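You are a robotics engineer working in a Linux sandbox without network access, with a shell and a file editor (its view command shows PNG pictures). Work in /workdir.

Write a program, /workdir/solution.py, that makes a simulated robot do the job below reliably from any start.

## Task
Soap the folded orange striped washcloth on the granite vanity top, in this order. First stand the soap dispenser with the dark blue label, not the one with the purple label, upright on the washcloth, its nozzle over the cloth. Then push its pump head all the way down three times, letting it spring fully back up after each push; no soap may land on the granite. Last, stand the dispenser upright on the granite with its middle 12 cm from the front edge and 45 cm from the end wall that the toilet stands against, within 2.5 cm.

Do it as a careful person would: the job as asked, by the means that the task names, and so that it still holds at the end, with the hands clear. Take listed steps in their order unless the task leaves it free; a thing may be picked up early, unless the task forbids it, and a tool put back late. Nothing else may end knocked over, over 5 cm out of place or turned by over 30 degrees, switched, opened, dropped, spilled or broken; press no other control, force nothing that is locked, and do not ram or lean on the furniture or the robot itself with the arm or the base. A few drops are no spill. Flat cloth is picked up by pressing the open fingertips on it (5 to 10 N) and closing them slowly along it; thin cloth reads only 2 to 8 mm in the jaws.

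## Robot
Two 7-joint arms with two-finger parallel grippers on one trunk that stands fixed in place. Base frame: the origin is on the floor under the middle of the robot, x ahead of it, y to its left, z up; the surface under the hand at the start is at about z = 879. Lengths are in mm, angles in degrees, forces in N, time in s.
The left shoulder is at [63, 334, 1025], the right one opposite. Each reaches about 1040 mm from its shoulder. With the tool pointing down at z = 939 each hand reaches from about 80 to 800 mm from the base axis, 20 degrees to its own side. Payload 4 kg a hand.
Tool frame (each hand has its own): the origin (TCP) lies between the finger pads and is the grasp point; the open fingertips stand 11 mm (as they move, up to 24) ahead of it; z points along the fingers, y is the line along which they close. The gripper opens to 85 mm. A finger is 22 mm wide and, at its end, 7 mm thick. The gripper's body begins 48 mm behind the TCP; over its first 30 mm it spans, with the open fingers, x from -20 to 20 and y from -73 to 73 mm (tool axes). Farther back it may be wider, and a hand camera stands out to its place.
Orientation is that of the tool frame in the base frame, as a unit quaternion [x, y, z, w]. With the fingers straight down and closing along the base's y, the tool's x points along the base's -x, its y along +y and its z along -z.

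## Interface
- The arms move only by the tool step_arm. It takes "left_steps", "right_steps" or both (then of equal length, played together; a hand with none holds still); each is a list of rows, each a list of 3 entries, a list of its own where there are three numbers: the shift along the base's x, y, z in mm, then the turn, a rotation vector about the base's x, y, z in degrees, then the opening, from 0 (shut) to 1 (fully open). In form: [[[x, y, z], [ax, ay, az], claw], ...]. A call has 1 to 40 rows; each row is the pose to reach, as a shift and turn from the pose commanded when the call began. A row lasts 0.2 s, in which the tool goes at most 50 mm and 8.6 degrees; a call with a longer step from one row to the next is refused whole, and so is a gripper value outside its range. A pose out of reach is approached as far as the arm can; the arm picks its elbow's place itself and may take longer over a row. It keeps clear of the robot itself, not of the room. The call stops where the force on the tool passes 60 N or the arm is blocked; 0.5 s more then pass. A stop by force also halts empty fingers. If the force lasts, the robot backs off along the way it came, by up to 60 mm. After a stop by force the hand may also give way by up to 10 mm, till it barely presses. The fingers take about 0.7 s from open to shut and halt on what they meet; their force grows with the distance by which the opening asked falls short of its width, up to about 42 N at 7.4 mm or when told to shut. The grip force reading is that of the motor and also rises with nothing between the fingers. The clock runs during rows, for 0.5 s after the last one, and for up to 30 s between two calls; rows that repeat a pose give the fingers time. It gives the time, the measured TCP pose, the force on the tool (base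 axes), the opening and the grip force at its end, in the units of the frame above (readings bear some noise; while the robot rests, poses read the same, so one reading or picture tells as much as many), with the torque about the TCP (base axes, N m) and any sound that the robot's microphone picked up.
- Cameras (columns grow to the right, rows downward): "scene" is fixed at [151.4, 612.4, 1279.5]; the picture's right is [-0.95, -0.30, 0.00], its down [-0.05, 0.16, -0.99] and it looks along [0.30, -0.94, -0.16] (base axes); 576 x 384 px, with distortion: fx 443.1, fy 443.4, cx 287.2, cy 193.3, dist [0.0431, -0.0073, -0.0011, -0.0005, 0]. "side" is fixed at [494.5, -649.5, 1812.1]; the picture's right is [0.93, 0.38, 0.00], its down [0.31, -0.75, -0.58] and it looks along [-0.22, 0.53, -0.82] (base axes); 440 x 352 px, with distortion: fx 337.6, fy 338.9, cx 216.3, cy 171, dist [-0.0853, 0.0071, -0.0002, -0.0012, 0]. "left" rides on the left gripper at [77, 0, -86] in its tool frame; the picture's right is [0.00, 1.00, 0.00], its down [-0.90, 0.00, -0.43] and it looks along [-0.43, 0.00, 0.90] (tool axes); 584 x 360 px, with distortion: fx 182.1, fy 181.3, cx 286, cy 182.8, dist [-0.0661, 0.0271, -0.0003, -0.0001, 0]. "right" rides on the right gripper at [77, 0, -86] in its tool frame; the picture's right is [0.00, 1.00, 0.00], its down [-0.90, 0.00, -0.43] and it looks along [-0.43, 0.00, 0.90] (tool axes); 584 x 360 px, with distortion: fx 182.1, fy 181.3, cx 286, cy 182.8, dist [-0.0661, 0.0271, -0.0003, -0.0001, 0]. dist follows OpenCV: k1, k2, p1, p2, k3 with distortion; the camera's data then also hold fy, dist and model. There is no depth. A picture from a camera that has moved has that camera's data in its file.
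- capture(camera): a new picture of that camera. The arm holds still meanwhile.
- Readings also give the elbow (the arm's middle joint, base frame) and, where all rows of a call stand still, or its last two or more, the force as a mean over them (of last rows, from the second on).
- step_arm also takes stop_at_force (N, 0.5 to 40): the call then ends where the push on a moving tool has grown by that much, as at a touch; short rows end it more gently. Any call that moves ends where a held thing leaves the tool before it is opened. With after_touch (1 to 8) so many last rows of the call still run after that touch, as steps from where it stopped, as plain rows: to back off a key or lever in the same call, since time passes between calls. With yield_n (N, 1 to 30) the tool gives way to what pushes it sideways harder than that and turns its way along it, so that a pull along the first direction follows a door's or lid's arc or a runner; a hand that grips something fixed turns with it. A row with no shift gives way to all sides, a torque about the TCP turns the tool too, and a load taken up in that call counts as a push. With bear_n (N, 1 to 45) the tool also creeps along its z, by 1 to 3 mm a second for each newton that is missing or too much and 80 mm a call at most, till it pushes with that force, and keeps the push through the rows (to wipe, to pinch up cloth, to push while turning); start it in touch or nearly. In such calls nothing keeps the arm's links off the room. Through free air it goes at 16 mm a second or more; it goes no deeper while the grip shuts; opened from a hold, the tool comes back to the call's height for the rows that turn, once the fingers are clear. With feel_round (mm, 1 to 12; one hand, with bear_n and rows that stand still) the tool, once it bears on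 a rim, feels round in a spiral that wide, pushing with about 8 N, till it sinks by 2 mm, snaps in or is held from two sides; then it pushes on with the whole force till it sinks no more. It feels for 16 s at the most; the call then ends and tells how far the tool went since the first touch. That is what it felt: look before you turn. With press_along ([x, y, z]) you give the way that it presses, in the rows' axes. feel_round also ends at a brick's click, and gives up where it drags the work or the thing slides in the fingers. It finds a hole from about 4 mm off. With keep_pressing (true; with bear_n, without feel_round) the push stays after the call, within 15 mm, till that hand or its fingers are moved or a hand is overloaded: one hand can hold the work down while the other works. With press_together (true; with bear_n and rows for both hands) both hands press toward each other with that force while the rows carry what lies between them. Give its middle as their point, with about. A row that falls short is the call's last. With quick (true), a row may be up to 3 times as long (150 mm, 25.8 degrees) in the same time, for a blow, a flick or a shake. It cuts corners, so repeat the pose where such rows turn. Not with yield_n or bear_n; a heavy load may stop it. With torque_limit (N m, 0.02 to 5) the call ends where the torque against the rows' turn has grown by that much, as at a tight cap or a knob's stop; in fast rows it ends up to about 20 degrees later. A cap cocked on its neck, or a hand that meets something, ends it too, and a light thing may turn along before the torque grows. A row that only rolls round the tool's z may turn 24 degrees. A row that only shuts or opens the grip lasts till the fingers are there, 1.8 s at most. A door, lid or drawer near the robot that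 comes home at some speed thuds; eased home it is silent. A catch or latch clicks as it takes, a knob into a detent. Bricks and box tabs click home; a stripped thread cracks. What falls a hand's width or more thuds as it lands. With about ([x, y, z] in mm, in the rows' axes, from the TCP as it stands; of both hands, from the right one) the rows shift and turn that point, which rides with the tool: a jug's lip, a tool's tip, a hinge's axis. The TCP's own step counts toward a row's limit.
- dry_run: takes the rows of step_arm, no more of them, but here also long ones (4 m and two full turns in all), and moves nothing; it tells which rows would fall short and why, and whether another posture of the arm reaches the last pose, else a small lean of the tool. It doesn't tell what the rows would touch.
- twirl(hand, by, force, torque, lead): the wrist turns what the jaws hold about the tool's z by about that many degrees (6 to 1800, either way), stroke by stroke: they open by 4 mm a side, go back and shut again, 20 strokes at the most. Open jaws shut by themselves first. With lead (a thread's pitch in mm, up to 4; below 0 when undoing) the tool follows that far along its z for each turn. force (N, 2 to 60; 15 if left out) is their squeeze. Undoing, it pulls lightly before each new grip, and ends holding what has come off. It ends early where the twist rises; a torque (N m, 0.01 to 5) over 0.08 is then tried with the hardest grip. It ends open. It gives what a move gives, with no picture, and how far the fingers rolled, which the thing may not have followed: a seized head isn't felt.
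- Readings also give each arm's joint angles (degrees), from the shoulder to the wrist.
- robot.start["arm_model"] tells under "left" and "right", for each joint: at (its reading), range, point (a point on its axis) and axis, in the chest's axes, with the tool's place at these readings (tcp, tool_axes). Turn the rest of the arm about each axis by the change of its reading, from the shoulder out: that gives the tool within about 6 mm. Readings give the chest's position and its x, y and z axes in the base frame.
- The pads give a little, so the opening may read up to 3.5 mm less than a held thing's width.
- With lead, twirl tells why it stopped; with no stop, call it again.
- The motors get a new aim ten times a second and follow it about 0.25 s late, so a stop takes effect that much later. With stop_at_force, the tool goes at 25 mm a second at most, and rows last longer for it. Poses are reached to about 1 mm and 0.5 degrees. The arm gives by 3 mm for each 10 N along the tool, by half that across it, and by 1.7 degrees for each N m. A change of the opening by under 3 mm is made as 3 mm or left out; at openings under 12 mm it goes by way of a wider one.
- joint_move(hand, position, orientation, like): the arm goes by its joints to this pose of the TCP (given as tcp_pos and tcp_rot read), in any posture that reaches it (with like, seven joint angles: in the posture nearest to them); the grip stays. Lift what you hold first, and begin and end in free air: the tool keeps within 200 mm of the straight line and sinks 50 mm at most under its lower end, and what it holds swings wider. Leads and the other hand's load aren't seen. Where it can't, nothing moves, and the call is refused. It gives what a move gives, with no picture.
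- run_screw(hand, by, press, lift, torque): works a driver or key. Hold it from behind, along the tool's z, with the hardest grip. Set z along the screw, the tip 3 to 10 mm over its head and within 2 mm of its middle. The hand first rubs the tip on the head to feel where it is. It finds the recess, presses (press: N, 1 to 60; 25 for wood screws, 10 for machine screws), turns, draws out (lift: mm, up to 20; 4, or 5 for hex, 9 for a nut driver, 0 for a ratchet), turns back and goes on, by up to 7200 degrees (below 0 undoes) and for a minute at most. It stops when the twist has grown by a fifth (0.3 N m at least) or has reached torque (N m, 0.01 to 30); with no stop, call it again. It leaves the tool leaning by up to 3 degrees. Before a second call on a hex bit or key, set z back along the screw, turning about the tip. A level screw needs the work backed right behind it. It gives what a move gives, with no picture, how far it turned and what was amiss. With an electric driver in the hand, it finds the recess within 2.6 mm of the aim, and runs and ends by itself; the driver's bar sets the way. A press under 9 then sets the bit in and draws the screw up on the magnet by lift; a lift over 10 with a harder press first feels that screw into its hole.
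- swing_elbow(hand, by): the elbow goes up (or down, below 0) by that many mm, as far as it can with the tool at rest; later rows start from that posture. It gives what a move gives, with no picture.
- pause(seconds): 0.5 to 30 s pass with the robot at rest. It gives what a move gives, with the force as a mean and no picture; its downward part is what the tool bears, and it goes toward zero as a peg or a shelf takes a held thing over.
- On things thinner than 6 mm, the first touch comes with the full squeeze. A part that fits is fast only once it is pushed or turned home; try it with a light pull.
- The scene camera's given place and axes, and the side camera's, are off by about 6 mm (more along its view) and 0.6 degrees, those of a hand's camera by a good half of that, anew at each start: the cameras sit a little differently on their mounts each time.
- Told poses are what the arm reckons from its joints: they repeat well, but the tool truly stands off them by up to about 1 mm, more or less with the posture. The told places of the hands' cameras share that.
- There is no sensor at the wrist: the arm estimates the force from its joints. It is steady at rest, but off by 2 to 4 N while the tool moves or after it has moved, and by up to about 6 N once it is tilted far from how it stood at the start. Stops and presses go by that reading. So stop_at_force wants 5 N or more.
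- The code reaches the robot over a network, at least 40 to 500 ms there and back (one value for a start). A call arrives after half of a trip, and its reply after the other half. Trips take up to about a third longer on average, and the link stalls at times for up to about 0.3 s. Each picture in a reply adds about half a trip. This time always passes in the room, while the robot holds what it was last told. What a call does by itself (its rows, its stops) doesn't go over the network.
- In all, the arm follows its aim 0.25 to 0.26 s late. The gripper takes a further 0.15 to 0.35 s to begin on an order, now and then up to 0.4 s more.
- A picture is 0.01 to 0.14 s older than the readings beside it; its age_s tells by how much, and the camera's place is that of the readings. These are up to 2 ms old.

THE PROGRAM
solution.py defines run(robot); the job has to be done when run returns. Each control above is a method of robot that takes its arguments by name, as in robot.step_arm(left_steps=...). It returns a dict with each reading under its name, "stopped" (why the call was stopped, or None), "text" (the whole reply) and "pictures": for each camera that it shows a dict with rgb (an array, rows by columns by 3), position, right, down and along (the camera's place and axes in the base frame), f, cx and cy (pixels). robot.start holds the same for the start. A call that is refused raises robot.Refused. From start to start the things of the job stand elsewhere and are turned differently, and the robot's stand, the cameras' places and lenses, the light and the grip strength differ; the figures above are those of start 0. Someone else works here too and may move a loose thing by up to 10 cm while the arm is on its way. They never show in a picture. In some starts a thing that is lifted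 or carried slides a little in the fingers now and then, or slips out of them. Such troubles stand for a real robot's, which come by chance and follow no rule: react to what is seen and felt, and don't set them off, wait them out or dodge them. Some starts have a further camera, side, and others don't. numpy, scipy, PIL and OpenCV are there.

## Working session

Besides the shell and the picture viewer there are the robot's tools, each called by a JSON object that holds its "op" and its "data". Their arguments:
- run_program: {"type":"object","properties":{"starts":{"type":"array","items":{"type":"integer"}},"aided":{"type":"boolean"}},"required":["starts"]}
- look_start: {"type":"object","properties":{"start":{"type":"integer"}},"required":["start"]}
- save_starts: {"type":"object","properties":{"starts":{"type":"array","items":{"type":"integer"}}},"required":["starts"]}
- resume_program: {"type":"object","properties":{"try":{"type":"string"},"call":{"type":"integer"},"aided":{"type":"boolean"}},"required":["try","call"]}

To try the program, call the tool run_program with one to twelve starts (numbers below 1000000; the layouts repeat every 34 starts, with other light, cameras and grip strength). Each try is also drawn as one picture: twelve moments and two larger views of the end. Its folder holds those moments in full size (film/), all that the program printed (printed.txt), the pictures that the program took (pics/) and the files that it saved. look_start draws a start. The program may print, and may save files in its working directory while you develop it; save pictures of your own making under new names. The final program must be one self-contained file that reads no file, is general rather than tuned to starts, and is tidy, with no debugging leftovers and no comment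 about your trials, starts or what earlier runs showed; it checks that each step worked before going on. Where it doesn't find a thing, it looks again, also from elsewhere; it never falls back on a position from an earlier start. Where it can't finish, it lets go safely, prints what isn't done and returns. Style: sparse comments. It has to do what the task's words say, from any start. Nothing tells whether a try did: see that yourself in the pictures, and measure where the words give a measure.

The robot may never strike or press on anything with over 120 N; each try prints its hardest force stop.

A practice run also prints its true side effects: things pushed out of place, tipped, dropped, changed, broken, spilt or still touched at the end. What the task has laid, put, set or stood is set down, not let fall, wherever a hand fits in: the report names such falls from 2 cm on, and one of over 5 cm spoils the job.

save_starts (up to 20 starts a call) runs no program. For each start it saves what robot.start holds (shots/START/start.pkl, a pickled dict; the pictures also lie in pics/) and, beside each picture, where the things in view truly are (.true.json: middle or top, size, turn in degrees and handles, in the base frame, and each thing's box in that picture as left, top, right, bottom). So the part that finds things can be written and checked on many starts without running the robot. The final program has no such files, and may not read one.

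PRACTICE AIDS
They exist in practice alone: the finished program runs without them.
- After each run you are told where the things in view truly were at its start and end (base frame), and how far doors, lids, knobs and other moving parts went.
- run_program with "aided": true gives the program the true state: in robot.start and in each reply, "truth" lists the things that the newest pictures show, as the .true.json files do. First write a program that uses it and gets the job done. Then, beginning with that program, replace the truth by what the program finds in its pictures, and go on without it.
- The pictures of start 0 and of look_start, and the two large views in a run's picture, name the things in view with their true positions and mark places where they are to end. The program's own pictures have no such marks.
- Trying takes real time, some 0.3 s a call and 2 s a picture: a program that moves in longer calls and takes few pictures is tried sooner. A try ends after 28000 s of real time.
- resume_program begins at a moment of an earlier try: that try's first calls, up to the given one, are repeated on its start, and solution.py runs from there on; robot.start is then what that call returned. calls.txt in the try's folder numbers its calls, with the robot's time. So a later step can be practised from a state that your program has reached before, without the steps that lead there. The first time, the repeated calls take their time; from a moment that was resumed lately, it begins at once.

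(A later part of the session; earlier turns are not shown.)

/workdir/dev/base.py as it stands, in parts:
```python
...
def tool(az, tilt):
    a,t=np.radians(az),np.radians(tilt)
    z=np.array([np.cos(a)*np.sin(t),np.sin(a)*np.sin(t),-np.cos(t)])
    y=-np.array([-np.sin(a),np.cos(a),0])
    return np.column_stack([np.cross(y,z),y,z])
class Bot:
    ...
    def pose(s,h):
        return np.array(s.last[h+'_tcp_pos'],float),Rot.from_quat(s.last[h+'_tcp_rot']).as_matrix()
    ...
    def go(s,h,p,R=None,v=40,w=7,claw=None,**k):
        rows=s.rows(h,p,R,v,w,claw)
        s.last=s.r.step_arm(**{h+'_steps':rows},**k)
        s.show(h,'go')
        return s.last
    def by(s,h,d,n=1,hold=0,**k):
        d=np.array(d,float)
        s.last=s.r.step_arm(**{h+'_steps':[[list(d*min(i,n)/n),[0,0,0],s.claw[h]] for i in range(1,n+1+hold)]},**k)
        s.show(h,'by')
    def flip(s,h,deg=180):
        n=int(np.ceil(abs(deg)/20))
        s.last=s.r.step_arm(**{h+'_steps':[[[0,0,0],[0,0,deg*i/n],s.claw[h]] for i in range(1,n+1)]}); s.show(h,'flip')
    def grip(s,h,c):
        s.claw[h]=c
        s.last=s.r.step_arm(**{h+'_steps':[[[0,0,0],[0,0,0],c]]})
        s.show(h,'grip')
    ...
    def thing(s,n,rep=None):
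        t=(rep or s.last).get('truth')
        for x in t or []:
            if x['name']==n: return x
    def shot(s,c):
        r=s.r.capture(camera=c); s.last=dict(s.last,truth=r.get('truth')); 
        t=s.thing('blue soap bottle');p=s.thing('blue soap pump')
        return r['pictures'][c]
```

```bash
cd /workdir; head -20 runs/008_start12/printed.txt | cut -c1-200
```

```text
go right 54.2 [290.7, -125.6, 1188.2] F [1.2, 0.3, -0.8] T [0.07, -0.04, -0.19] o 0.0 18.1 q [ 71 -16  18  96  10  80 -16]  
      B [346.0, -83.0, 979.0] -146.0 1 [897.0, 1062.0] ([[345.0, -82.0, 1098.0]], -0.0)
go right 55.7 [345.0, -81.0, 1168.4] F [-0.9, 0.1, -0.9] T [0.02, -0.41, -0.01] o 0.0 17.9 q [65  9 31 75 -5 97  3]  
      B [346.0, -83.0, 979.0] -146.0 1 [897.0, 1062.0] ([[345.0, -82.0, 1098.0]], -0.0)
go right 57.4 [345.0, -82.4, 1130.0] F [-1.4, -1.2, -0.2] T [0.26, -0.25, -0.07] o 0.0 17.7 q [65  9 30 82 -4 90  2]  
      B [346.0, -83.0, 979.0] -146.0 1 [897.0, 1062.0] ([[345.0, -82.0, 1098.0]], -0.0)
by right 61.3 [346.4, -82.2, 1100.3] F [-3.1, -1.6, 40.6] T [-0.15, -0.09, -0.15] o 0.0 12.2 q [64  8 29 88 -5 84  3]  
      B [346.0, -83.0, 971.0] -146.0 1 [888.0, 1053.0] ([[347.0, -82.0, 1077.0]], 13.0)
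by right 64.9 [345.0, -82.2, 1129.4] F [-0.7, 0.2, -1.4] T [0.06, -0.2, 0.07] o 0.0 17.9 q [64  9 28 82 -4 90  2]  
      B [346.0, -83.0, 979.0] -146.0 0 [897.0, 1062.0] ([[345.0, -83.0, 1098.0]], -0.0)
by right 68.8 [346.5, -81.4, 1100.2] F [-1.7, -1.1, 40.1] T [-0.11, 0.23, 0.18] o 0.0 11.7 q [66  9 31 88 -5 84  3]  
      B [347.0, -83.0, 971.0] -146.0 1 [888.0, 1054.0] ([[347.0, -81.0, 1077.0]], 13.0)
by right 72.3 [345.0, -82.4, 1129.9] F [-0.2, 0.0, -0.7] T [0.11, -0.15, -0.05] o 0.0 18.2 q [66  9 30 82 -5 90  3]  
      B [346.0, -84.0, 979.0] -146.0 1 [897.0, 1062.0] ([[345.0, -83.0, 1098.0]], -0.0)
by right 76.3 [346.3, -81.3, 1100.3] F [-1.8, -1.2, 39.2] T [-0.13, 0.17, 0.15] o 0.0 12.2 q [65  9 30 88 -5 84  3]  
      B [346.0, -83.0, 971.0] -146.0 1 [888.0, 1053.0] ([[346.0, -81.0, 1077.0]], 13.0)
by right 79.9 [344.7, -82.2, 1130.1] F [0.4, 1.0, -1.8] T [-0.08, -0.13, 0.12] o 0.0 17.7 q [65  9 29 82 -4 90  2]  
      B [345.0, -84.0, 979.0] -146.0 1 [897.0, 1062.0] ([[345.0, -83.0, 1098.0]], -0.0)
go right 81.0 [345.4, -82.7, 1168.4] F [-1.2, 0.0, -0.8] T [0.06, -0.21, -0.08] o 0.0 17.6 q [64  9 29 75 -4 97  2]  
      B [345.0, -84.0, 979.0] -146.0 1 [897.0, 1062.0] ([[345.0, -83.0, 1098.0]], -0.0)
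```

```bash
cd /workdir; cat > dev/e4.py <<'E'
import io, contextlib
def run(robot):
    log=open('log.txt','w')
    notes=[]
    try:
        with contextlib.redirect_stdout(log): job(robot,notes)
    finally:
        log.close()
        print('\n'.join(notes))
def job(robot,notes):
    b=Bot(robot); h='right'
    seen={}
    def watch(tag):
        for t in b.last.get('truth') or []:
            if 'centre' in t and not t['name'].startswith('blue'):
                c=np.array(t['centre'])
                if t['name'] in seen and np.linalg.norm(c-seen[t['name']])>3: notes.append(f"MOVED {tag} {t['name']} {seen[t['name']]} {c}")
                seen[t['name']]=c
    def bot():
        t=b.thing('blue soap bottle'); return np.array(t['centre']),t
    V=b.thing('vanity top')['top']; goal=np.array([V[0]-40,V[1]+30,879])
    watch('0')
    B,_=bot()
    C=np.array(b.thing('orange washcloth')['centre'])
    b.flip('left',150); b.go('left',[330,380,1250],tool(0,15))
    b.flip(h,-150)
    R=tool(38,40)
    for i in range(6):
        G=B+[0,0,73]-R[:,2]*8
        b.go(h,G-R[:,2]*90,R,claw=.58); b.shot(h); watch('pre')
        B2,t=bot()
        if np.linalg.norm(B2-B)<3:
            b.go(h,G,R,v=15); b.shot(h)
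            B2,t=bot()
            if np.linalg.norm(B2-B)<3: break
            b.go(h,G-R[:,2]*90,R)
        notes.append(f"MOVED bottle {i} t={b.last['time_s']} {B} {B2} {t['yaw']}"); B=B2
    b.grip(h,0); notes.append(f"grip {b.last[h+'_opening']} {b.last[h+'_grip_force']}")
    def carry(pts,tag):
        rel=bot()[0]-b.pose(h)[0]
        for p in pts:
            b.go(h,p,R,v=20); b.shot(h); watch(tag)
            if not b.thing('blue soap bottle'): b.shot('side')
            r2=bot()[0]-b.pose(h)[0]
            if np.linalg.norm(r2-rel)>2.5 or b.last['stopped']:
                notes.append(f"SLIP {tag} t={b.last['time_s']} {np.round(r2-rel,1)} tilt {bot()[1]['tilt']} o={b.last[h+'_opening']} g={b.last[h+'_grip_force']} {b.last['stopped']}")
                if b.last[h+'_opening']<5: return False
            rel=r2
        return True
    E=G-B+C; E[2]=G[2]+40
    M=G+[-60,-60,40] if B[0]>560 else G+[0,0,40]
    if not carry([G+[0,0,40],M,(M+E)/2,E],'leg1'): return
    b.by(h,[0,0,-35],10,stop_at_force=6)
    b.grip(h,.58); b.by(h,-R[:,2]*90,4); b.shot(h); watch('placed')
    notes.append(f"oncloth {bot()[1]}")
    p0,_=b.pose(h)
    P=np.array(b.thing('blue soap pump')['handles'][0])
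    R=tool(38,0)
    b.go(h,[p0[0],p0[1],P[2]+90],tool(38,20),claw=0)
    b.go(h,P+[0,0,70],R); b.shot(h); watch('over')
    P2=np.array(b.thing('blue soap pump')['handles'][0])
    if np.linalg.norm(P2-P)>3: notes.append(f'MOVED on cloth {P} {P2}'); P=P2; b.go(h,P+[0,0,70],R)
    b.go(h,P+[0,0,32],R,v=10)
    for i in range(3):
        if i==0:
            z=[]
            for k,d in enumerate([-20,-6,-6,-6,-6,-6,-4]):
                b.by(h,[0,0,d],2,2); z.append((round(b.last[h+'_tcp_pos'][2]-P[2],1),b.last[h+'_force'][2],b.thing('blue soap pump')['now']))
            notes.append(str(z))
        else: b.by(h,[0,0,-54],12,3)
        b.by(h,[0,0,54],8,3)
    b.go(h,P+[0,0,70],R)
    R=tool(38,30); b.shot(h)
    P=np.array(b.thing('blue soap pump')['handles'][0])
    G=P+[0,0,-46]-R[:,2]*8
    b.go(h,G-R[:,2]*110,R,claw=.58); b.shot(h); watch('pre2')
    P2=np.array(b.thing('blue soap pump')['handles'][0])
    if np.linalg.norm(P2-P)>3: notes.append(f'MOVED on cloth2 {P} {P2}'); return
    b.go(h,G,R,v=15); b.grip(h,0)
    E=goal+[0,0,155+35]-R[:,2]*8
    if not carry([G+[0,0,17],(G+[0,0,17]+E)/2,E],'leg2'): return
    b.by(h,[0,0,-45],10,stop_at_force=6)
    b.grip(h,.58)
    b.by(h,-R[:,2]*110,4); b.shot(h); watch('end')
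    notes.append(f"end {bot()[0]-goal}")
E
cat dev/base.py dev/e4.py > solution.py
```

```text
(no output)
```

{"op": "run_program", "data": {"starts": [34,35,36,38,39,40,41,42,43,44,45,46], "aided": true}}

```text
start 34: the program ran to its end; ended at 88 s after 52 calls; force stops 0; side effects: none; picture: runs/009_start34/film.png
truly, at the start (base frame, mm): blue soap bottle middle [429.0, 40.0, 961.0], turned -145.0 degrees; orange washcloth middle [335.0, -122.0, 890.0], its own corners [[425.0, -21.0, 882.0], [409.0, -18.0, 887.0], [409.0, -15.0, 893.0], [426.0, -37.0, 897.0]], 27% lying open; blue soap pump middle [424.0, 46.0, 1072.0], slid to -0.0 (shut 0.0, open 13.0); vanity top top [390.0, -380.0, 879.0], turned -180.0 degrees; lilac soap pump middle [684.0, 29.0, 1044.0], slid to -0.0 (shut 0.0, open 13.0); tall plastic cup middle [615.0, -76.0, 963.0], turned -125.0 degrees; paper towel roll middle [534.0, -564.0, 1023.0], turned -180.0 degrees; mini hair clip jaw middle [500.0, -90.0, 884.0], turned to -0.0 degrees (shut 0.0, open 55.0); lilac soap bottle middle [690.0, 24.0, 947.0], turned -130.0 degrees; paper towel stand middle [534.0, -564.0, 1040.0], turned -145.0 degrees
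truly, at the end (base frame, mm): blue soap bottle middle [351.0, -351.0, 961.0], turned -145.0 degrees; orange washcloth middle [335.0, -123.0, 890.0], its own corners [[425.0, -21.0, 882.0], [409.0, -18.0, 887.0], [409.0, -15.0, 893.0], [426.0, -38.0, 897.0]], 27% lying open; blue soap pump middle [346.0, -344.0, 1072.0], slid to -0.0 (shut 0.0, open 13.0); vanity top top [390.0, -380.0, 879.0], turned -180.0 degrees; paper towel roll middle [534.0, -564.0, 1023.0], turned -180.0 degrees; bathroom spray trigger middle [543.0, 568.0, 1087.0], turned to -0.0 degrees (shut 0.0, open 22.0); paper towel stand middle [534.0, -564.0, 1040.0], turned -145.0 degrees; wipes tub lid middle [457.0, 677.0, 1094.0], turned to -0.0 degrees (shut 0.0, open 120.0); wipes tub middle [458.0, 677.0, 984.0], turned -80.0 degrees; bathroom spray middle [562.0, 600.0, 1009.0], turned -30.0 degrees; glass spray trigger middle [661.0, 615.0, 1115.0], turned to -0.0 degrees (shut 0.0, open 22.0); mini hair clip jaw middle [500.0, -90.0, 884.0], turned to -0.0 degrees (shut 0.0, open 55.0)
truly, parts that move: blue soap pump slides from 0 (shut) to 13 (open) mm: -0 at the start, -0 to 13 on the way, -0 at the end; lilac soap pump slides from 0 (shut) to 13 (open) mm: -0 at the start, -0 to -0 on the way, -0 at the end; mini hair clip jaw turns from 0 (shut) to 55 (open) degrees: -0 at the start, -0 to -0 on the way, -0 at the end; bathroom spray trigger turns from 0 (shut) to 22 (open) degrees: -0 at the start, -0 to -0 on the way, -0 at the end; wipes tub lid turns from 0 (shut) to 120 (open) degrees: -0 at the start, -0 to -0 on the way, -0 at the end; glass spray trigger turns from 0 (shut) to 22 (open) degrees: -0 at the start, -0 to -0 on the way, -0 at the end; cold faucet handle turns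 from 0 (shut) to 75 (open) degrees: 0 at the start, 0 to 0 on the way, 0 at the end; sink drain lift rod slides from 0 (shut) to 24 (open) mm: -0 at the start, -0 to -0 on the way, -0 at the end
grip 26.8 32.7
oncloth {'name': 'blue soap bottle', 'centre': [335.0, -122.0, 979.0], 'size': [80.0, 51.0, 164.0], 'yaw': -145.0, 'tilt': 0, 'foot_top_z': [897.0, 1062.0]}
[(np.float64(16.7), 7.6, 2.1), (np.float64(13.2), 12.9, 4.5), (np.float64(9.6), 18.7, 7.1), (np.float64(6.7), 24.6, 9.5), (np.float64(3.7), 29.3, 12.1), (np.float64(2.3), 37.9, 13.0), (np.float64(2.0), 46.1, 13.0)]
end [ 1. -1. 82.]

start 35: the program ran to its end; ended at 77 s after 52 calls; force stops 0; side effects: none; picture: runs/009_start35/film.png
truly, at the start (base frame, mm): blue soap bottle middle [458.0, 87.0, 961.0], turned -145.0 degrees; orange washcloth middle [335.0, -73.0, 890.0], its own corners [[425.0, 29.0, 882.0], [409.0, 32.0, 887.0], [409.0, 35.0, 893.0], [426.0, 13.0, 897.0]], 27% lying open; blue soap pump middle [454.0, 93.0, 1072.0], slid to -0.0 (shut 0.0, open 13.0); vanity top top [390.0, -330.0, 879.0], turned 180.0 degrees; lilac soap pump middle [684.0, 79.0, 1044.0], slid to -0.0 (shut 0.0, open 13.0); tall plastic cup middle [615.0, -26.0, 963.0], turned -125.0 degrees; paper towel roll middle [534.0, -514.0, 1023.0], turned 180.0 degrees; lilac soap bottle middle [690.0, 74.0, 947.0], turned -130.0 degrees
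truly, at the end (base frame, mm): blue soap bottle middle [352.0, -301.0, 961.0], turned -145.0 degrees; orange washcloth middle [335.0, -73.0, 890.0], its own corners [[425.0, 29.0, 882.0], [409.0, 32.0, 887.0], [409.0, 35.0, 893.0], [425.0, 12.0, 897.0]], 27% lying open; blue soap pump middle [348.0, -294.0, 1072.0], slid to -0.0 (shut 0.0, open 13.0); vanity top top [390.0, -330.0, 879.0], turned 180.0 degrees; paper towel roll middle [534.0, -514.0, 1023.0], turned 180.0 degrees; paper towel stand middle [534.0, -514.0, 1040.0], turned -145.0 degrees; bathroom spray trigger middle [544.0, 618.0, 1087.0], turned to -0.0 degrees (shut 0.0, open 22.0); wipes tub lid middle [457.0, 727.0, 1094.0], turned to -0.0 degrees (shut 0.0, open 120.0); mini hair clip jaw middle [500.0, -40.0, 884.0], turned to -0.0 degrees (shut 0.0, open 55.0)
truly, parts that move: blue soap pump slides from 0 (shut) to 13 (open) mm: -0 at the start, -0 to 13 on the way, -0 at the end; lilac soap pump slides from 0 (shut) to 13 (open) mm: -0 at the start, -0 to -0 on the way, -0 at the end; bathroom spray trigger turns from 0 (shut) to 22 (open) degrees: -0 at the start, -0 to -0 on the way, -0 at the end; wipes tub lid turns from 0 (shut) to 120 (open) degrees: -0 at the start, -0 to -0 on the way, -0 at the end; cold faucet handle turns from 0 (shut) to 75 (open) degrees: 0 at the start, 0 to 0 on the way, 0 at the end; sink drain lift rod slides from 0 (shut) to 24 (open) mm: -0 at the start, -0 to -0 on the way, -0 at the end; hot faucet handle turns from 0 (shut) to 75 (open) degrees: 0 at the start, 0 to 0 on the way, 0 at the end; pop-up stopper slides from 0 (shut) to 12 (open) mm: 0 at the start, 0 to 0 on the way, 0 at the end
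grip 26.7 37.0
oncloth {'name': 'blue soap bottle', 'centre': [334.0, -72.0, 979.0], 'size': [80.0, 51.0, 164.0], 'yaw': -145.0, 'tilt': 0, 'foot_top_z': [897.0, 1062.0]}
[(np.float64(15.7), 8.8, 3.1), (np.float64(11.9), 12.9, 5.6), (np.float64(8.6), 17.2, 8.3), (np.float64(5.0), 22.5, 11.1), (np.float64(2.5), 28.6, 13.0), (np.float64(1.8), 39.7, 13.0), (np.float64(1.7), 45.9, 13.0)]
end [ 2. -1. 82.]

start 36: the program crashed; ended at 3 s after 1 calls; force stops 0; side effects: none; picture: runs/009_start36/film.png
truly, at the start (base frame, mm): blue soap bottle middle [633.0, 210.0, 961.0], turned -144.0 degrees; orange washcloth middle [335.0, -73.0, 890.0], its own corners [[425.0, 29.0, 882.0], [409.0, 32.0, 887.0], [409.0, 35.0, 893.0], [426.0, 13.0, 897.0]], 27% lying open; blue soap pump middle [628.0, 217.0, 1072.0], slid to -0.0 (shut 0.0, open 13.0); vanity top top [390.0, -330.0, 879.0], turned 180.0 degrees; wipes tub lid middle [457.0, 727.0, 1094.0], turned to -0.0 degrees (shut 0.0, open 120.0); bathroom spray trigger middle [544.0, 618.0, 1087.0], turned to -0.0 degrees (shut 0.0, open 22.0); wipes tub middle [458.0, 727.0, 984.0], turned -80.0 degrees; bathroom spray middle [563.0, 650.0, 1009.0], turned -30.0 degrees; glass spray trigger middle [662.0, 664.0, 1115.0], turned to -0.0 degrees (shut 0.0, open 22.0); tall plastic cup middle [615.0, -26.0, 963.0], turned -125.0 degrees; lilac soap pump middle [684.0, 79.0, 1044.0], slid to -0.0 (shut 0.0, open 13.0)
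truly, at the end (base frame, mm): blue soap bottle middle [633.0, 210.0, 961.0], turned -144.0 degrees; orange washcloth middle [335.0, -73.0, 890.0], its own corners [[425.0, 29.0, 882.0], [409.0, 32.0, 887.0], [409.0, 35.0, 893.0], [426.0, 13.0, 897.0]], 27% lying open; blue soap pump middle [628.0, 217.0, 1072.0], slid to -0.0 (shut 0.0, open 13.0); vanity top top [390.0, -330.0, 879.0], turned 180.0 degrees; wipes tub lid middle [457.0, 727.0, 1094.0], turned to -0.0 degrees (shut 0.0, open 120.0); bathroom spray trigger middle [544.0, 618.0, 1087.0], turned to -0.0 degrees (shut 0.0, open 22.0); wipes tub middle [458.0, 727.0, 984.0], turned -80.0 degrees; bathroom spray middle [563.0, 650.0, 1009.0], turned -30.0 degrees; glass spray trigger middle [662.0, 664.0, 1115.0], turned to -0.0 degrees (shut 0.0, open 22.0); tall plastic cup middle [615.0, -26.0, 963.0], turned -125.0 degrees; lilac soap pump middle [684.0, 79.0, 1044.0], slid to -0.0 (shut 0.0, open 13.0)
truly, parts that move: blue soap pump slides from 0 (shut) to 13 (open) mm: -0 at the start, -0 to -0 on the way, -0 at the end; wipes tub lid turns from 0 (shut) to 120 (open) degrees: -0 at the start, -0 to -0 on the way, -0 at the end; bathroom spray trigger turns from 0 (shut) to 22 (open) degrees: -0 at the start, -0 to -0 on the way, -0 at the end; glass spray trigger turns from 0 (shut) to 22 (open) degrees: -0 at the start, -0 to -0 on the way, -0 at the end; lilac soap pump slides from 0 (shut) to 13 (open) mm: -0 at the start, -0 to -0 on the way, -0 at the end

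Traceback (most recent call last):
  File "solution.py", line 56, in run
    with contextlib.redirect_stdout(log): job(robot,notes)
                                          ~~~^^^^^^^^^^^^^
  File "solution.py", line 75, in job
    b.flip('left',150); b.go('left',[330,380,1250],tool(0,15))
    ~~~~~~^^^^^^^^^^^^
  File "solution.py", line 31, in flip
    s.last=s.r.step_arm(**{h+'_steps':[[[0,0,0],[0,0,deg*i/n],s.claw[h]] for i in range(1,n+1)]}); s.show(h,'flip')
                                                                                                   ~~~~~~^^^^^^^^^^
  File "solution.py", line 42, in show
    assert 'out of reach' not in l['text']
           ^^^^^^^^^^^^^^^^^^^^^^^^^^^^^^^
AssertionError

start 38: the program crashed; ended at 3 s after 1 calls; force stops 0; side effects: none; picture: runs/009_start38/film.png
truly, at the start (base frame, mm): blue soap bottle middle [682.0, 176.0, 961.0], turned -145.0 degrees; orange washcloth middle [335.0, -73.0, 890.0], its own corners [[425.0, 29.0, 882.0], [409.0, 32.0, 887.0], [409.0, 35.0, 893.0], [426.0, 13.0, 897.0]], 27% lying open; blue soap pump middle [678.0, 181.0, 1072.0], slid to -0.0 (shut 0.0, open 13.0); vanity top top [390.0, -330.0, 879.0], turned 180.0 degrees; wipes tub lid middle [457.0, 727.0, 1094.0], turned to -0.0 degrees (shut 0.0, open 120.0); bathroom spray trigger middle [544.0, 618.0, 1087.0], turned to -0.0 degrees (shut 0.0, open 22.0); wipes tub middle [458.0, 727.0, 984.0], turned -80.0 degrees; bathroom spray middle [563.0, 650.0, 1009.0], turned -30.0 degrees; glass spray trigger middle [662.0, 664.0, 1115.0], turned to -0.0 degrees (shut 0.0, open 22.0); tall plastic cup middle [615.0, -26.0, 963.0], turned -125.0 degrees
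truly, at the end (base frame, mm): blue soap bottle middle [682.0, 176.0, 961.0], turned -145.0 degrees; orange washcloth middle [335.0, -73.0, 890.0], its own corners [[425.0, 29.0, 882.0], [409.0, 32.0, 887.0], [409.0, 35.0, 893.0], [426.0, 13.0, 897.0]], 27% lying open; blue soap pump middle [678.0, 181.0, 1072.0], slid to -0.0 (shut 0.0, open 13.0); vanity top top [390.0, -330.0, 879.0], turned 180.0 degrees; wipes tub lid middle [457.0, 727.0, 1094.0], turned to -0.0 degrees (shut 0.0, open 120.0); bathroom spray trigger middle [544.0, 618.0, 1087.0], turned to -0.0 degrees (shut 0.0, open 22.0); wipes tub middle [458.0, 727.0, 984.0], turned -80.0 degrees; bathroom spray middle [563.0, 650.0, 1009.0], turned -30.0 degrees; glass spray trigger middle [662.0, 664.0, 1115.0], turned to -0.0 degrees (shut 0.0, open 22.0); tall plastic cup middle [615.0, -26.0, 963.0], turned -125.0 degrees
truly, parts that move: blue soap pump slides from 0 (shut) to 13 (open) mm: -0 at the start, -0 to -0 on the way, -0 at the end; wipes tub lid turns from 0 (shut) to 120 (open) degrees: -0 at the start, -0 to -0 on the way, -0 at the end; bathroom spray trigger turns from 0 (shut) to 22 (open) degrees: -0 at the start, -0 to -0 on the way, -0 at the end; glass spray trigger turns from 0 (shut) to 22 (open) degrees: -0 at the start, -0 to -0 on the way, -0 at the end

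Traceback (most recent call last):
  File "solution.py", line 56, in run
    with contextlib.redirect_stdout(log): job(robot,notes)
                                          ~~~^^^^^^^^^^^^^
  File "solution.py", line 75, in job
    b.flip('left',150); b.go('left',[330,380,1250],tool(0,15))
    ~~~~~~^^^^^^^^^^^^
  File "solution.py", line 31, in flip
    s.last=s.r.step_arm(**{h+'_steps':[[[0,0,0],[0,0,deg*i/n],s.claw[h]] for i in range(1,n+1)]}); s.show(h,'flip')
                                                                                                   ~~~~~~^^^^^^^^^^
  File "solution.py", line 42, in show
    assert 'out of reach' not in l['text']
           ^^^^^^^^^^^^^^^^^^^^^^^^^^^^^^^
AssertionError

start 39: the program crashed; ended at 3 s after 1 calls; force stops 0; side effects: none; picture: runs/009_start39/film.png
truly, at the start (base frame, mm): blue soap bottle middle [634.0, 217.0, 961.0], turned -143.0 degrees; orange washcloth middle [335.0, -73.0, 890.0], its own corners [[425.0, 29.0, 882.0], [409.0, 32.0, 887.0], [409.0, 35.0, 893.0], [426.0, 13.0, 897.0]], 27% lying open; blue soap pump middle [629.0, 223.0, 1072.0], slid to -0.0 (shut 0.0, open 13.0); vanity top top [390.0, -330.0, 879.0], turned 180.0 degrees; wipes tub lid middle [457.0, 727.0, 1094.0], turned to -0.0 degrees (shut 0.0, open 120.0); bathroom spray trigger middle [544.0, 618.0, 1087.0], turned to -0.0 degrees (shut 0.0, open 22.0); wipes tub middle [458.0, 727.0, 984.0], turned -80.0 degrees; bathroom spray middle [563.0, 650.0, 1009.0], turned -30.0 degrees; glass spray trigger middle [662.0, 664.0, 1115.0], turned to -0.0 degrees (shut 0.0, open 22.0); tall plastic cup middle [615.0, -26.0, 963.0], turned -125.0 degrees; lilac soap pump middle [684.0, 79.0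, 1044.0], slid to -0.0 (shut 0.0, open 13.0)
truly, at the end (base frame, mm): blue soap bottle middle [634.0, 217.0, 961.0], turned -143.0 degrees; orange washcloth middle [335.0, -73.0, 890.0], its own corners [[425.0, 29.0, 882.0], [409.0, 32.0, 887.0], [409.0, 35.0, 893.0], [426.0, 13.0, 897.0]], 27% lying open; blue soap pump middle [629.0, 223.0, 1072.0], slid to -0.0 (shut 0.0, open 13.0); vanity top top [390.0, -330.0, 879.0], turned 180.0 degrees; wipes tub lid middle [457.0, 727.0, 1094.0], turned to -0.0 degrees (shut 0.0, open 120.0); bathroom spray trigger middle [544.0, 618.0, 1087.0], turned to -0.0 degrees (shut 0.0, open 22.0); wipes tub middle [458.0, 727.0, 984.0], turned -80.0 degrees; bathroom spray middle [563.0, 650.0, 1009.0], turned -30.0 degrees; glass spray trigger middle [662.0, 664.0, 1115.0], turned to -0.0 degrees (shut 0.0, open 22.0); tall plastic cup middle [615.0, -26.0, 963.0], turned -125.0 degrees; lilac soap pump middle [684.0, 79.0, 1044.0], slid to -0.0 (shut 0.0, open 13.0)
truly, parts that move: blue soap pump slides from 0 (shut) to 13 (open) mm: -0 at the start, -0 to -0 on the way, -0 at the end; wipes tub lid turns from 0 (shut) to 120 (open) degrees: -0 at the start, -0 to -0 on the way, -0 at the end; bathroom spray trigger turns from 0 (shut) to 22 (open) degrees: -0 at the start, -0 to -0 on the way, -0 at the end; glass spray trigger turns from 0 (shut) to 22 (open) degrees: -0 at the start, -0 to -0 on the way, -0 at the end; lilac soap pump slides from 0 (shut) to 13 (open) mm: -0 at the start, -0 to -0 on the way, -0 at the end

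Traceback (most recent call last):
  File "solution.py", line 56, in run
    with contextlib.redirect_stdout(log): job(robot,notes)
                                          ~~~^^^^^^^^^^^^^
  File "solution.py", line 75, in job
    b.flip('left',150); b.go('left',[330,380,1250],tool(0,15))
    ~~~~~~^^^^^^^^^^^^
  File "solution.py", line 31, in flip
    s.last=s.r.step_arm(**{h+'_steps':[[[0,0,0],[0,0,deg*i/n],s.claw[h]] for i in range(1,n+1)]}); s.show(h,'flip')
                                                                                                   ~~~~~~^^^^^^^^^^
  File "solution.py", line 42, in show
    assert 'out of reach' not in l['text']
           ^^^^^^^^^^^^^^^^^^^^^^^^^^^^^^^
AssertionError

start 40: the program ran to its end; ended at 72 s after 52 calls; force stops 0; side effects: none; picture: runs/009_start40/film.png
truly, at the start (base frame, mm): blue soap bottle middle [633.0, 169.0, 961.0], turned -145.0 degrees; orange washcloth middle [335.0, -123.0, 890.0], its own corners [[425.0, -21.0, 882.0], [409.0, -18.0, 887.0], [409.0, -15.0, 893.0], [426.0, -37.0, 897.0]], 27% lying open; blue soap pump middle [629.0, 175.0, 1072.0], slid to -0.0 (shut 0.0, open 13.0); vanity top top [390.0, -380.0, 879.0], turned 180.0 degrees; mini hair clip jaw middle [465.0, -42.0, 884.0], turned to -0.0 degrees (shut 0.0, open 55.0); mini hair clip jaw middle [500.0, -90.0, 884.0], turned to -0.0 degrees (shut 0.0, open 55.0); lilac soap pump middle [684.0, 29.0, 1044.0], slid to -0.0 (shut 0.0, open 13.0); tall plastic cup middle [615.0, -76.0, 963.0], turned -125.0 degrees; cold faucet handle middle [677.0, 212.0, 944.0], turned to 0.0 degrees (shut 0.0, open 75.0)
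truly, at the end (base frame, mm): blue soap bottle middle [351.0, -351.0, 961.0], turned -145.0 degrees; orange washcloth middle [335.0, -123.0, 890.0], its own corners [[425.0, -21.0, 882.0], [409.0, -18.0, 887.0], [409.0, -15.0, 893.0], [425.0, -38.0, 897.0]], 27% lying open; blue soap pump middle [347.0, -344.0, 1072.0], slid to -0.0 (shut 0.0, open 13.0); vanity top top [390.0, -380.0, 879.0], turned 180.0 degrees; paper towel roll middle [534.0, -564.0, 1023.0], turned 180.0 degrees; bathroom spray trigger middle [544.0, 568.0, 1087.0], turned to -0.0 degrees (shut 0.0, open 22.0); paper towel stand middle [534.0, -564.0, 1040.0], turned -145.0 degrees; wipes tub lid middle [457.0, 677.0, 1094.0], turned to -0.0 degrees (shut 0.0, open 120.0); wipes tub middle [458.0, 677.0, 984.0], turned -80.0 degrees; bathroom spray middle [563.0, 600.0, 1009.0], turned -30.0 degrees; glass spray trigger middle [662.0, 614.0, 1115.0], turned to -0.0 degrees (shut 0.0, open 22.0); mini hair clip jaw middle [500.0, -90.0, 884.0], turned to -0.0 degrees (shut 0.0, open 55.0)
truly, parts that move: blue soap pump slides from 0 (shut) to 13 (open) mm: -0 at the start, -0 to 13 on the way, -0 at the end; mini hair clip jaw turns from 0 (shut) to 55 (open) degrees: -0 at the start, -0 to -0 on the way, -0 at the end; mini hair clip jaw turns from 0 (shut) to 55 (open) degrees: -0 at the start, -0 to -0 on the way, -0 at the end; lilac soap pump slides from 0 (shut) to 13 (open) mm: -0 at the start, -0 to -0 on the way, -0 at the end; cold faucet handle turns from 0 (shut) to 75 (open) degrees: 0 at the start, 0 to 0 on the way, -0 at the end; bathroom spray trigger turns from 0 (shut) to 22 (open) degrees: -0 at the start, -0 to -0 on the way, -0 at the end; wipes tub lid turns from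 0 (shut) to 120 (open) degrees: -0 at the start, -0 to -0 on the way, -0 at the end; glass spray trigger turns from 0 (shut) to 22 (open) degrees: -0 at the start, -0 to -0 on the way, -0 at the end
MOVED 0 mini hair clip jaw [465. -42. 884.] [500. -90. 884.]
MOVED pre mini hair clip jaw [500. -90. 884.] [465. -42. 884.]
MOVED pre mini hair clip jaw [465. -42. 884.] [500. -90. 884.]
grip 26.9 36.5
MOVED leg1 mini hair clip jaw [500. -90. 884.] [465. -42. 884.]
MOVED leg1 mini hair clip jaw [465. -42. 884.] [500. -90. 884.]
MOVED leg1 mini hair clip jaw [500. -90. 884.] [465. -42. 884.]
MOVED leg1 mini hair clip jaw [465. -42. 884.] [500. -90. 884.]
MOVED leg1 mini hair clip jaw [500. -90. 884.] [465. -42. 884.]
MOVED leg1 mini hair clip jaw [465. -42. 884.] [500. -90. 884.]
MOVED leg1 mini hair clip jaw [500. -90. 884.] [465. -42. 884.]
MOVED leg1 mini hair clip jaw [465. -42. 884.] [500. -90. 884.]
MOVED placed mini hair clip jaw [500. -90. 884.] [465. -42. 884.]
MOVED placed mini hair clip jaw [465. -42. 884.] [500. -90. 884.]
oncloth {'name': 'blue soap bottle', 'centre': [334.0, -122.0, 979.0], 'size': [80.0, 51.0, 164.0], 'yaw': -145.0, 'tilt': 0, 'foot_top_z': [897.0, 1062.0]}
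MOVED over mini hair clip jaw [500. -90. 884.] [465. -42. 884.]
MOVED over mini hair clip jaw [465. -42. 884.] [500. -90. 884.]
[(np.float64(15.3), 7.8, 3.9), (np.float64(11.0), 12.8, 6.8), (np.float64(7.8), 16.8, 9.7), (np.float64(3.8), 21.7, 12.9), (np.float64(2.9), 32.0, 13.0), (np.float64(2.5), 43.3, 13.0), (np.float64(2.3), 49.3, 13.0)]
MOVED pre2 mini hair clip jaw [500. -90. 884.] [465. -42. 884.]
MOVED pre2 mini hair clip jaw [465. -42. 884.] [500. -90. 884.]
MOVED leg2 mini hair clip jaw [500. -90. 884.] [465. -42. 884.]
MOVED leg2 mini hair clip jaw [465. -42. 884.] [500. -90. 884.]
MOVED leg2 mini hair clip jaw [500. -90. 884.] [465. -42. 884.]
MOVED leg2 mini hair clip jaw [465. -42. 884.] [500. -90. 884.]
MOVED leg2 mini hair clip jaw [500. -90. 884.] [465. -42. 884.]
MOVED end mini hair clip jaw [465. -42. 884.] [500. -90. 884.]
end [ 1. -1. 82.]

start 41: the program ran to its end; ended at 85 s after 52 calls; force stops 0; side effects: none; picture: runs/009_start41/film.png
truly, at the start (base frame, mm): blue soap bottle middle [652.0, 115.0, 961.0], turned -145.0 degrees; orange washcloth middle [335.0, -123.0, 890.0], its own corners [[425.0, -21.0, 882.0], [409.0, -18.0, 887.0], [409.0, -15.0, 893.0], [426.0, -37.0, 897.0]], 27% lying open; blue soap pump middle [648.0, 121.0, 1072.0], slid to -0.0 (shut 0.0, open 13.0); vanity top top [390.0, -380.0, 879.0], turned 180.0 degrees; lilac soap pump middle [684.0, 29.0, 1044.0], slid to -0.0 (shut 0.0, open 13.0); tall plastic cup middle [615.0, -76.0, 963.0], turned -125.0 degrees; cold faucet handle middle [677.0, 212.0, 944.0], turned to 0.0 degrees (shut 0.0, open 75.0)
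truly, at the end (base frame, mm): blue soap bottle middle [351.0, -352.0, 961.0], turned -145.0 degrees; orange washcloth middle [335.0, -123.0, 890.0], its own corners [[425.0, -21.0, 882.0], [409.0, -18.0, 887.0], [409.0, -15.0, 893.0], [425.0, -38.0, 897.0]], 27% lying open; blue soap pump middle [346.0, -346.0, 1072.0], slid to -0.0 (shut 0.0, open 13.0); vanity top top [390.0, -380.0, 879.0], turned 180.0 degrees; paper towel roll middle [534.0, -564.0, 1023.0], turned 180.0 degrees; bathroom spray trigger middle [544.0, 568.0, 1087.0], turned to -0.0 degrees (shut 0.0, open 22.0); paper towel stand middle [534.0, -564.0, 1040.0], turned -145.0 degrees; wipes tub lid middle [457.0, 677.0, 1094.0], turned to -0.0 degrees (shut 0.0, open 120.0); wipes tub middle [458.0, 677.0, 984.0], turned -80.0 degrees; bathroom spray middle [563.0, 600.0, 1009.0], turned -30.0 degrees; glass spray trigger middle [662.0, 614.0, 1115.0], turned to -0.0 degrees (shut 0.0, open 22.0)
truly, parts that move: blue soap pump slides from 0 (shut) to 13 (open) mm: -0 at the start, -0 to 13 on the way, -0 at the end; lilac soap pump slides from 0 (shut) to 13 (open) mm: -0 at the start, -0 to -0 on the way, -0 at the end; cold faucet handle turns from 0 (shut) to 75 (open) degrees: 0 at the start, 0 to 0 on the way, 0 at the end; bathroom spray trigger turns from 0 (shut) to 22 (open) degrees: -0 at the start, -0 to -0 on the way, -0 at the end; wipes tub lid turns from 0 (shut) to 120 (open) degrees: -0 at the start, -0 to -0 on the way, -0 at the end; glass spray trigger turns from 0 (shut) to 22 (open) degrees: -0 at the start, -0 to -0 on the way, -0 at the end; sink drain lift rod slides from 0 (shut) to 24 (open) mm: -0 at the start, -0 to -0 on the way, -0 at the end; hot faucet handle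 turns from 0 (shut) to 75 (open) degrees: 0 at the start, 0 to 0 on the way, 0 at the end
grip 26.7 37.0
oncloth {'name': 'blue soap bottle', 'centre': [337.0, -124.0, 979.0], 'size': [80.0, 51.0, 164.0], 'yaw': -145.0, 'tilt': 1, 'foot_top_z': [897.0, 1062.0]}
[(np.float64(16.7), 10.8, 2.6), (np.float64(13.0), 15.7, 5.1), (np.float64(9.3), 20.4, 8.0), (np.float64(6.2), 25.0, 10.7), (np.float64(3.3), 31.2, 13.0), (np.float64(2.7), 41.8, 13.0), (np.float64(2.3), 48.9, 13.0)]
end [ 1. -2. 82.]

start 42: the program crashed; ended at 2 s after 1 calls; force stops 0; side effects: none; picture: runs/009_start42/film.png
truly, at the start (base frame, mm): blue soap bottle middle [702.0, 115.0, 961.0], turned -145.0 degrees; orange washcloth middle [385.0, -123.0, 890.0], its own corners [[475.0, -21.0, 882.0], [459.0, -18.0, 887.0], [459.0, -15.0, 893.0], [476.0, -37.0, 897.0]], 27% lying open; blue soap pump middle [698.0, 121.0, 1072.0], slid to -0.0 (shut 0.0, open 13.0); vanity top top [440.0, -380.0, 879.0], turned 180.0 degrees; wipes tub lid middle [507.0, 677.0, 1094.0], turned to -0.0 degrees (shut 0.0, open 120.0); bathroom spray trigger middle [594.0, 567.0, 1087.0], turned to -0.0 degrees (shut 0.0, open 22.0); wipes tub middle [508.0, 677.0, 984.0], turned -80.0 degrees; bathroom spray middle [613.0, 600.0, 1009.0], turned -30.0 degrees; glass spray trigger middle [712.0, 614.0, 1115.0], turned to -0.0 degrees (shut 0.0, open 22.0)
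truly, at the end (base frame, mm): blue soap bottle middle [702.0, 115.0, 961.0], turned -145.0 degrees; orange washcloth middle [385.0, -123.0, 890.0], its own corners [[475.0, -21.0, 882.0], [459.0, -18.0, 887.0], [459.0, -15.0, 893.0], [476.0, -37.0, 897.0]], 27% lying open; blue soap pump middle [698.0, 121.0, 1072.0], slid to -0.0 (shut 0.0, open 13.0); vanity top top [440.0, -380.0, 879.0], turned 180.0 degrees; wipes tub lid middle [507.0, 677.0, 1094.0], turned to -0.0 degrees (shut 0.0, open 120.0); bathroom spray trigger middle [594.0, 567.0, 1087.0], turned to -0.0 degrees (shut 0.0, open 22.0); wipes tub middle [508.0, 677.0, 984.0], turned -80.0 degrees; bathroom spray middle [613.0, 600.0, 1009.0], turned -30.0 degrees; glass spray trigger middle [712.0, 614.0, 1115.0], turned to -0.0 degrees (shut 0.0, open 22.0)
truly, parts that move: blue soap pump slides from 0 (shut) to 13 (open) mm: -0 at the start, -0 to -0 on the way, -0 at the end; wipes tub lid turns from 0 (shut) to 120 (open) degrees: -0 at the start, -0 to -0 on the way, -0 at the end; bathroom spray trigger turns from 0 (shut) to 22 (open) degrees: -0 at the start, -0 to -0 on the way, -0 at the end; glass spray trigger turns from 0 (shut) to 22 (open) degrees: -0 at the start, -0 to -0 on the way, -0 at the end

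Traceback (most recent call last):
  File "solution.py", line 56, in run
    with contextlib.redirect_stdout(log): job(robot,notes)
                                          ~~~^^^^^^^^^^^^^
  File "solution.py", line 75, in job
    b.flip('left',150); b.go('left',[330,380,1250],tool(0,15))
    ~~~~~~^^^^^^^^^^^^
  File "solution.py", line 31, in flip
    s.last=s.r.step_arm(**{h+'_steps':[[[0,0,0],[0,0,deg*i/n],s.claw[h]] for i in range(1,n+1)]}); s.show(h,'flip')
                                                                                                   ~~~~~~^^^^^^^^^^
  File "solution.py", line 42, in show
    assert 'out of reach' not in l['text']
           ^^^^^^^^^^^^^^^^^^^^^^^^^^^^^^^
AssertionError

start 43: the program ran to its end; ended at 75 s after 52 calls; force stops 0; side effects: none; picture: runs/009_start43/film.png
truly, at the start (base frame, mm): blue soap bottle middle [652.0, 165.0, 961.0], turned -145.0 degrees; orange washcloth middle [335.0, -73.0, 890.0], its own corners [[425.0, 29.0, 882.0], [409.0, 32.0, 887.0], [409.0, 35.0, 893.0], [426.0, 13.0, 897.0]], 27% lying open; blue soap pump middle [648.0, 171.0, 1072.0], slid to -0.0 (shut 0.0, open 13.0); vanity top top [390.0, -330.0, 879.0], turned 180.0 degrees; lilac soap pump middle [684.0, 79.0, 1044.0], slid to -0.0 (shut 0.0, open 13.0); tall plastic cup middle [615.0, -26.0, 963.0], turned -125.0 degrees
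truly, at the end (base frame, mm): blue soap bottle middle [350.0, -300.0, 961.0], turned -145.0 degrees; orange washcloth middle [335.0, -73.0, 890.0], its own corners [[425.0, 29.0, 882.0], [409.0, 32.0, 887.0], [409.0, 35.0, 893.0], [426.0, 12.0, 897.0]], 27% lying open; blue soap pump middle [346.0, -293.0, 1072.0], slid to -0.0 (shut 0.0, open 13.0); vanity top top [390.0, -330.0, 879.0], turned 180.0 degrees; paper towel roll middle [534.0, -514.0, 1023.0], turned 180.0 degrees; paper towel stand middle [534.0, -514.0, 1040.0], turned -145.0 degrees; bathroom spray trigger middle [544.0, 618.0, 1087.0], turned to -0.0 degrees (shut 0.0, open 22.0); wipes tub lid middle [457.0, 727.0, 1094.0], turned to -0.0 degrees (shut 0.0, open 120.0); bathroom outlet test button middle [306.0, -743.0, 1146.0], slid to -0.0 (shut 0.0, open 3.0); bathroom outlet reset button middle [289.0, -743.0, 1146.0], slid to -0.0 (shut 0.0, open 3.0)
truly, parts that move: blue soap pump slides from 0 (shut) to 13 (open) mm: -0 at the start, -0 to 13 on the way, -0 at the end; lilac soap pump slides from 0 (shut) to 13 (open) mm: -0 at the start, -0 to -0 on the way, -0 at the end; bathroom spray trigger turns from 0 (shut) to 22 (open) degrees: -0 at the start, -0 to -0 on the way, -0 at the end; wipes tub lid turns from 0 (shut) to 120 (open) degrees: -0 at the start, -0 to -0 on the way, -0 at the end; cold faucet handle turns from 0 (shut) to 75 (open) degrees: 0 at the start, 0 to 0 on the way, -0 at the end; sink drain lift rod slides from 0 (shut) to 24 (open) mm: -0 at the start, -0 to -0 on the way, -0 at the end; hot faucet handle turns from 0 (shut) to 75 (open) degrees: 0 at the start, 0 to 0 on the way, 0 at the end; pop-up stopper slides from 0 (shut) to 12 (open) mm: 0 at the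 start, 0 to 0 on the way, 0 at the end
grip 26.7 30.5
oncloth {'name': 'blue soap bottle', 'centre': [336.0, -72.0, 979.0], 'size': [80.0, 51.0, 164.0], 'yaw': -145.0, 'tilt': 0, 'foot_top_z': [897.0, 1062.0]}
[(np.float64(15.5), 10.1, 3.2), (np.float64(11.9), 12.7, 6.1), (np.float64(8.2), 16.7, 8.6), (np.float64(4.8), 21.6, 11.6), (np.float64(2.7), 28.3, 13.0), (np.float64(1.9), 38.3, 13.0), (np.float64(1.7), 45.1, 13.0)]
end [ 0.  0. 82.]

start 44: the program ran to its end; ended at 75 s after 52 calls; force stops 0; side effects: none; picture: runs/009_start44/film.png
truly, at the start (base frame, mm): blue soap bottle middle [652.0, 115.0, 961.0], turned -145.0 degrees; orange washcloth middle [335.0, -123.0, 890.0], its own corners [[425.0, -21.0, 882.0], [409.0, -18.0, 887.0], [409.0, -15.0, 893.0], [426.0, -37.0, 897.0]], 27% lying open; blue soap pump middle [648.0, 121.0, 1072.0], slid to -0.0 (shut 0.0, open 13.0); vanity top top [390.0, -380.0, 879.0], turned 180.0 degrees; lilac soap pump middle [684.0, 29.0, 1044.0], slid to -0.0 (shut 0.0, open 13.0); tall plastic cup middle [615.0, -76.0, 963.0], turned -125.0 degrees; cold faucet handle middle [677.0, 212.0, 944.0], turned to 0.0 degrees (shut 0.0, open 75.0)
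truly, at the end (base frame, mm): blue soap bottle middle [350.0, -350.0, 961.0], turned -150.0 degrees; orange washcloth middle [335.0, -123.0, 890.0], its own corners [[425.0, -21.0, 882.0], [409.0, -18.0, 887.0], [409.0, -15.0, 893.0], [426.0, -38.0, 897.0]], 27% lying open; blue soap pump middle [346.0, -343.0, 1072.0], slid to -0.0 (shut 0.0, open 13.0); vanity top top [390.0, -380.0, 879.0], turned 180.0 degrees; paper towel roll middle [534.0, -564.0, 1023.0], turned 180.0 degrees; bathroom spray trigger middle [544.0, 568.0, 1087.0], turned to -0.0 degrees (shut 0.0, open 22.0); paper towel stand middle [534.0, -564.0, 1040.0], turned -145.0 degrees; wipes tub lid middle [457.0, 677.0, 1094.0], turned to -0.0 degrees (shut 0.0, open 120.0); wipes tub middle [458.0, 677.0, 984.0], turned -80.0 degrees; bathroom spray middle [563.0, 600.0, 1009.0], turned -30.0 degrees; glass spray trigger middle [662.0, 614.0, 1115.0], turned to -0.0 degrees (shut 0.0, open 22.0)
truly, parts that move: blue soap pump slides from 0 (shut) to 13 (open) mm: -0 at the start, -0 to 13 on the way, -0 at the end; lilac soap pump slides from 0 (shut) to 13 (open) mm: -0 at the start, -0 to -0 on the way, -0 at the end; cold faucet handle turns from 0 (shut) to 75 (open) degrees: 0 at the start, 0 to 0 on the way, 0 at the end; bathroom spray trigger turns from 0 (shut) to 22 (open) degrees: -0 at the start, -0 to -0 on the way, -0 at the end; wipes tub lid turns from 0 (shut) to 120 (open) degrees: -0 at the start, -0 to -0 on the way, -0 at the end; glass spray trigger turns from 0 (shut) to 22 (open) degrees: -0 at the start, -0 to -0 on the way, -0 at the end; sink drain lift rod slides from 0 (shut) to 24 (open) mm: -0 at the start, -0 to -0 on the way, -0 at the end; hot faucet handle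 turns from 0 (shut) to 75 (open) degrees: 0 at the start, 0 to 0 on the way, 0 at the end
grip 26.8 24.0
SLIP leg1 t=18.5 [-1.2 -0.2 -2.2] tilt 0 o=26.8 g=23.7 None
SLIP leg1 t=23.1 [ 0.5 -0.2 -5.9] tilt 0 o=26.4 g=23.7 None
oncloth {'name': 'blue soap bottle', 'centre': [333.0, -123.0, 979.0], 'size': [80.0, 51.0, 164.0], 'yaw': -150.0, 'tilt': 0, 'foot_top_z': [897.0, 1062.0]}
[(np.float64(15.8), 7.9, 4.2), (np.float64(11.7), 11.9, 7.2), (np.float64(7.7), 15.6, 10.5), (np.float64(4.5), 20.9, 13.0), (np.float64(3.5), 30.4, 13.0), (np.float64(2.8), 41.7, 13.0), (np.float64(2.7), 47.3, 13.0)]
end [ 0.  0. 82.]

start 45: the program ran to its end; ended at 89 s after 52 calls; force stops 0; side effects: none; picture: runs/009_start45/film.png
truly, at the start (base frame, mm): blue soap bottle middle [702.0, 115.0, 961.0], turned -145.0 degrees; orange washcloth middle [385.0, -123.0, 890.0], its own corners [[475.0, -21.0, 882.0], [459.0, -18.0, 887.0], [459.0, -15.0, 893.0], [476.0, -37.0, 897.0]], 27% lying open; blue soap pump middle [698.0, 121.0, 1072.0], slid to -0.0 (shut 0.0, open 13.0); vanity top top [440.0, -380.0, 879.0], turned 180.0 degrees; mini hair clip jaw middle [515.0, -42.0, 884.0], turned to -0.0 degrees (shut 0.0, open 55.0); mini hair clip jaw middle [550.0, -90.0, 884.0], turned to -0.0 degrees (shut 0.0, open 55.0); tall plastic cup middle [665.0, -76.0, 963.0], turned -125.0 degrees; lilac soap pump middle [734.0, 29.0, 1044.0], slid to -0.0 (shut 0.0, open 13.0)
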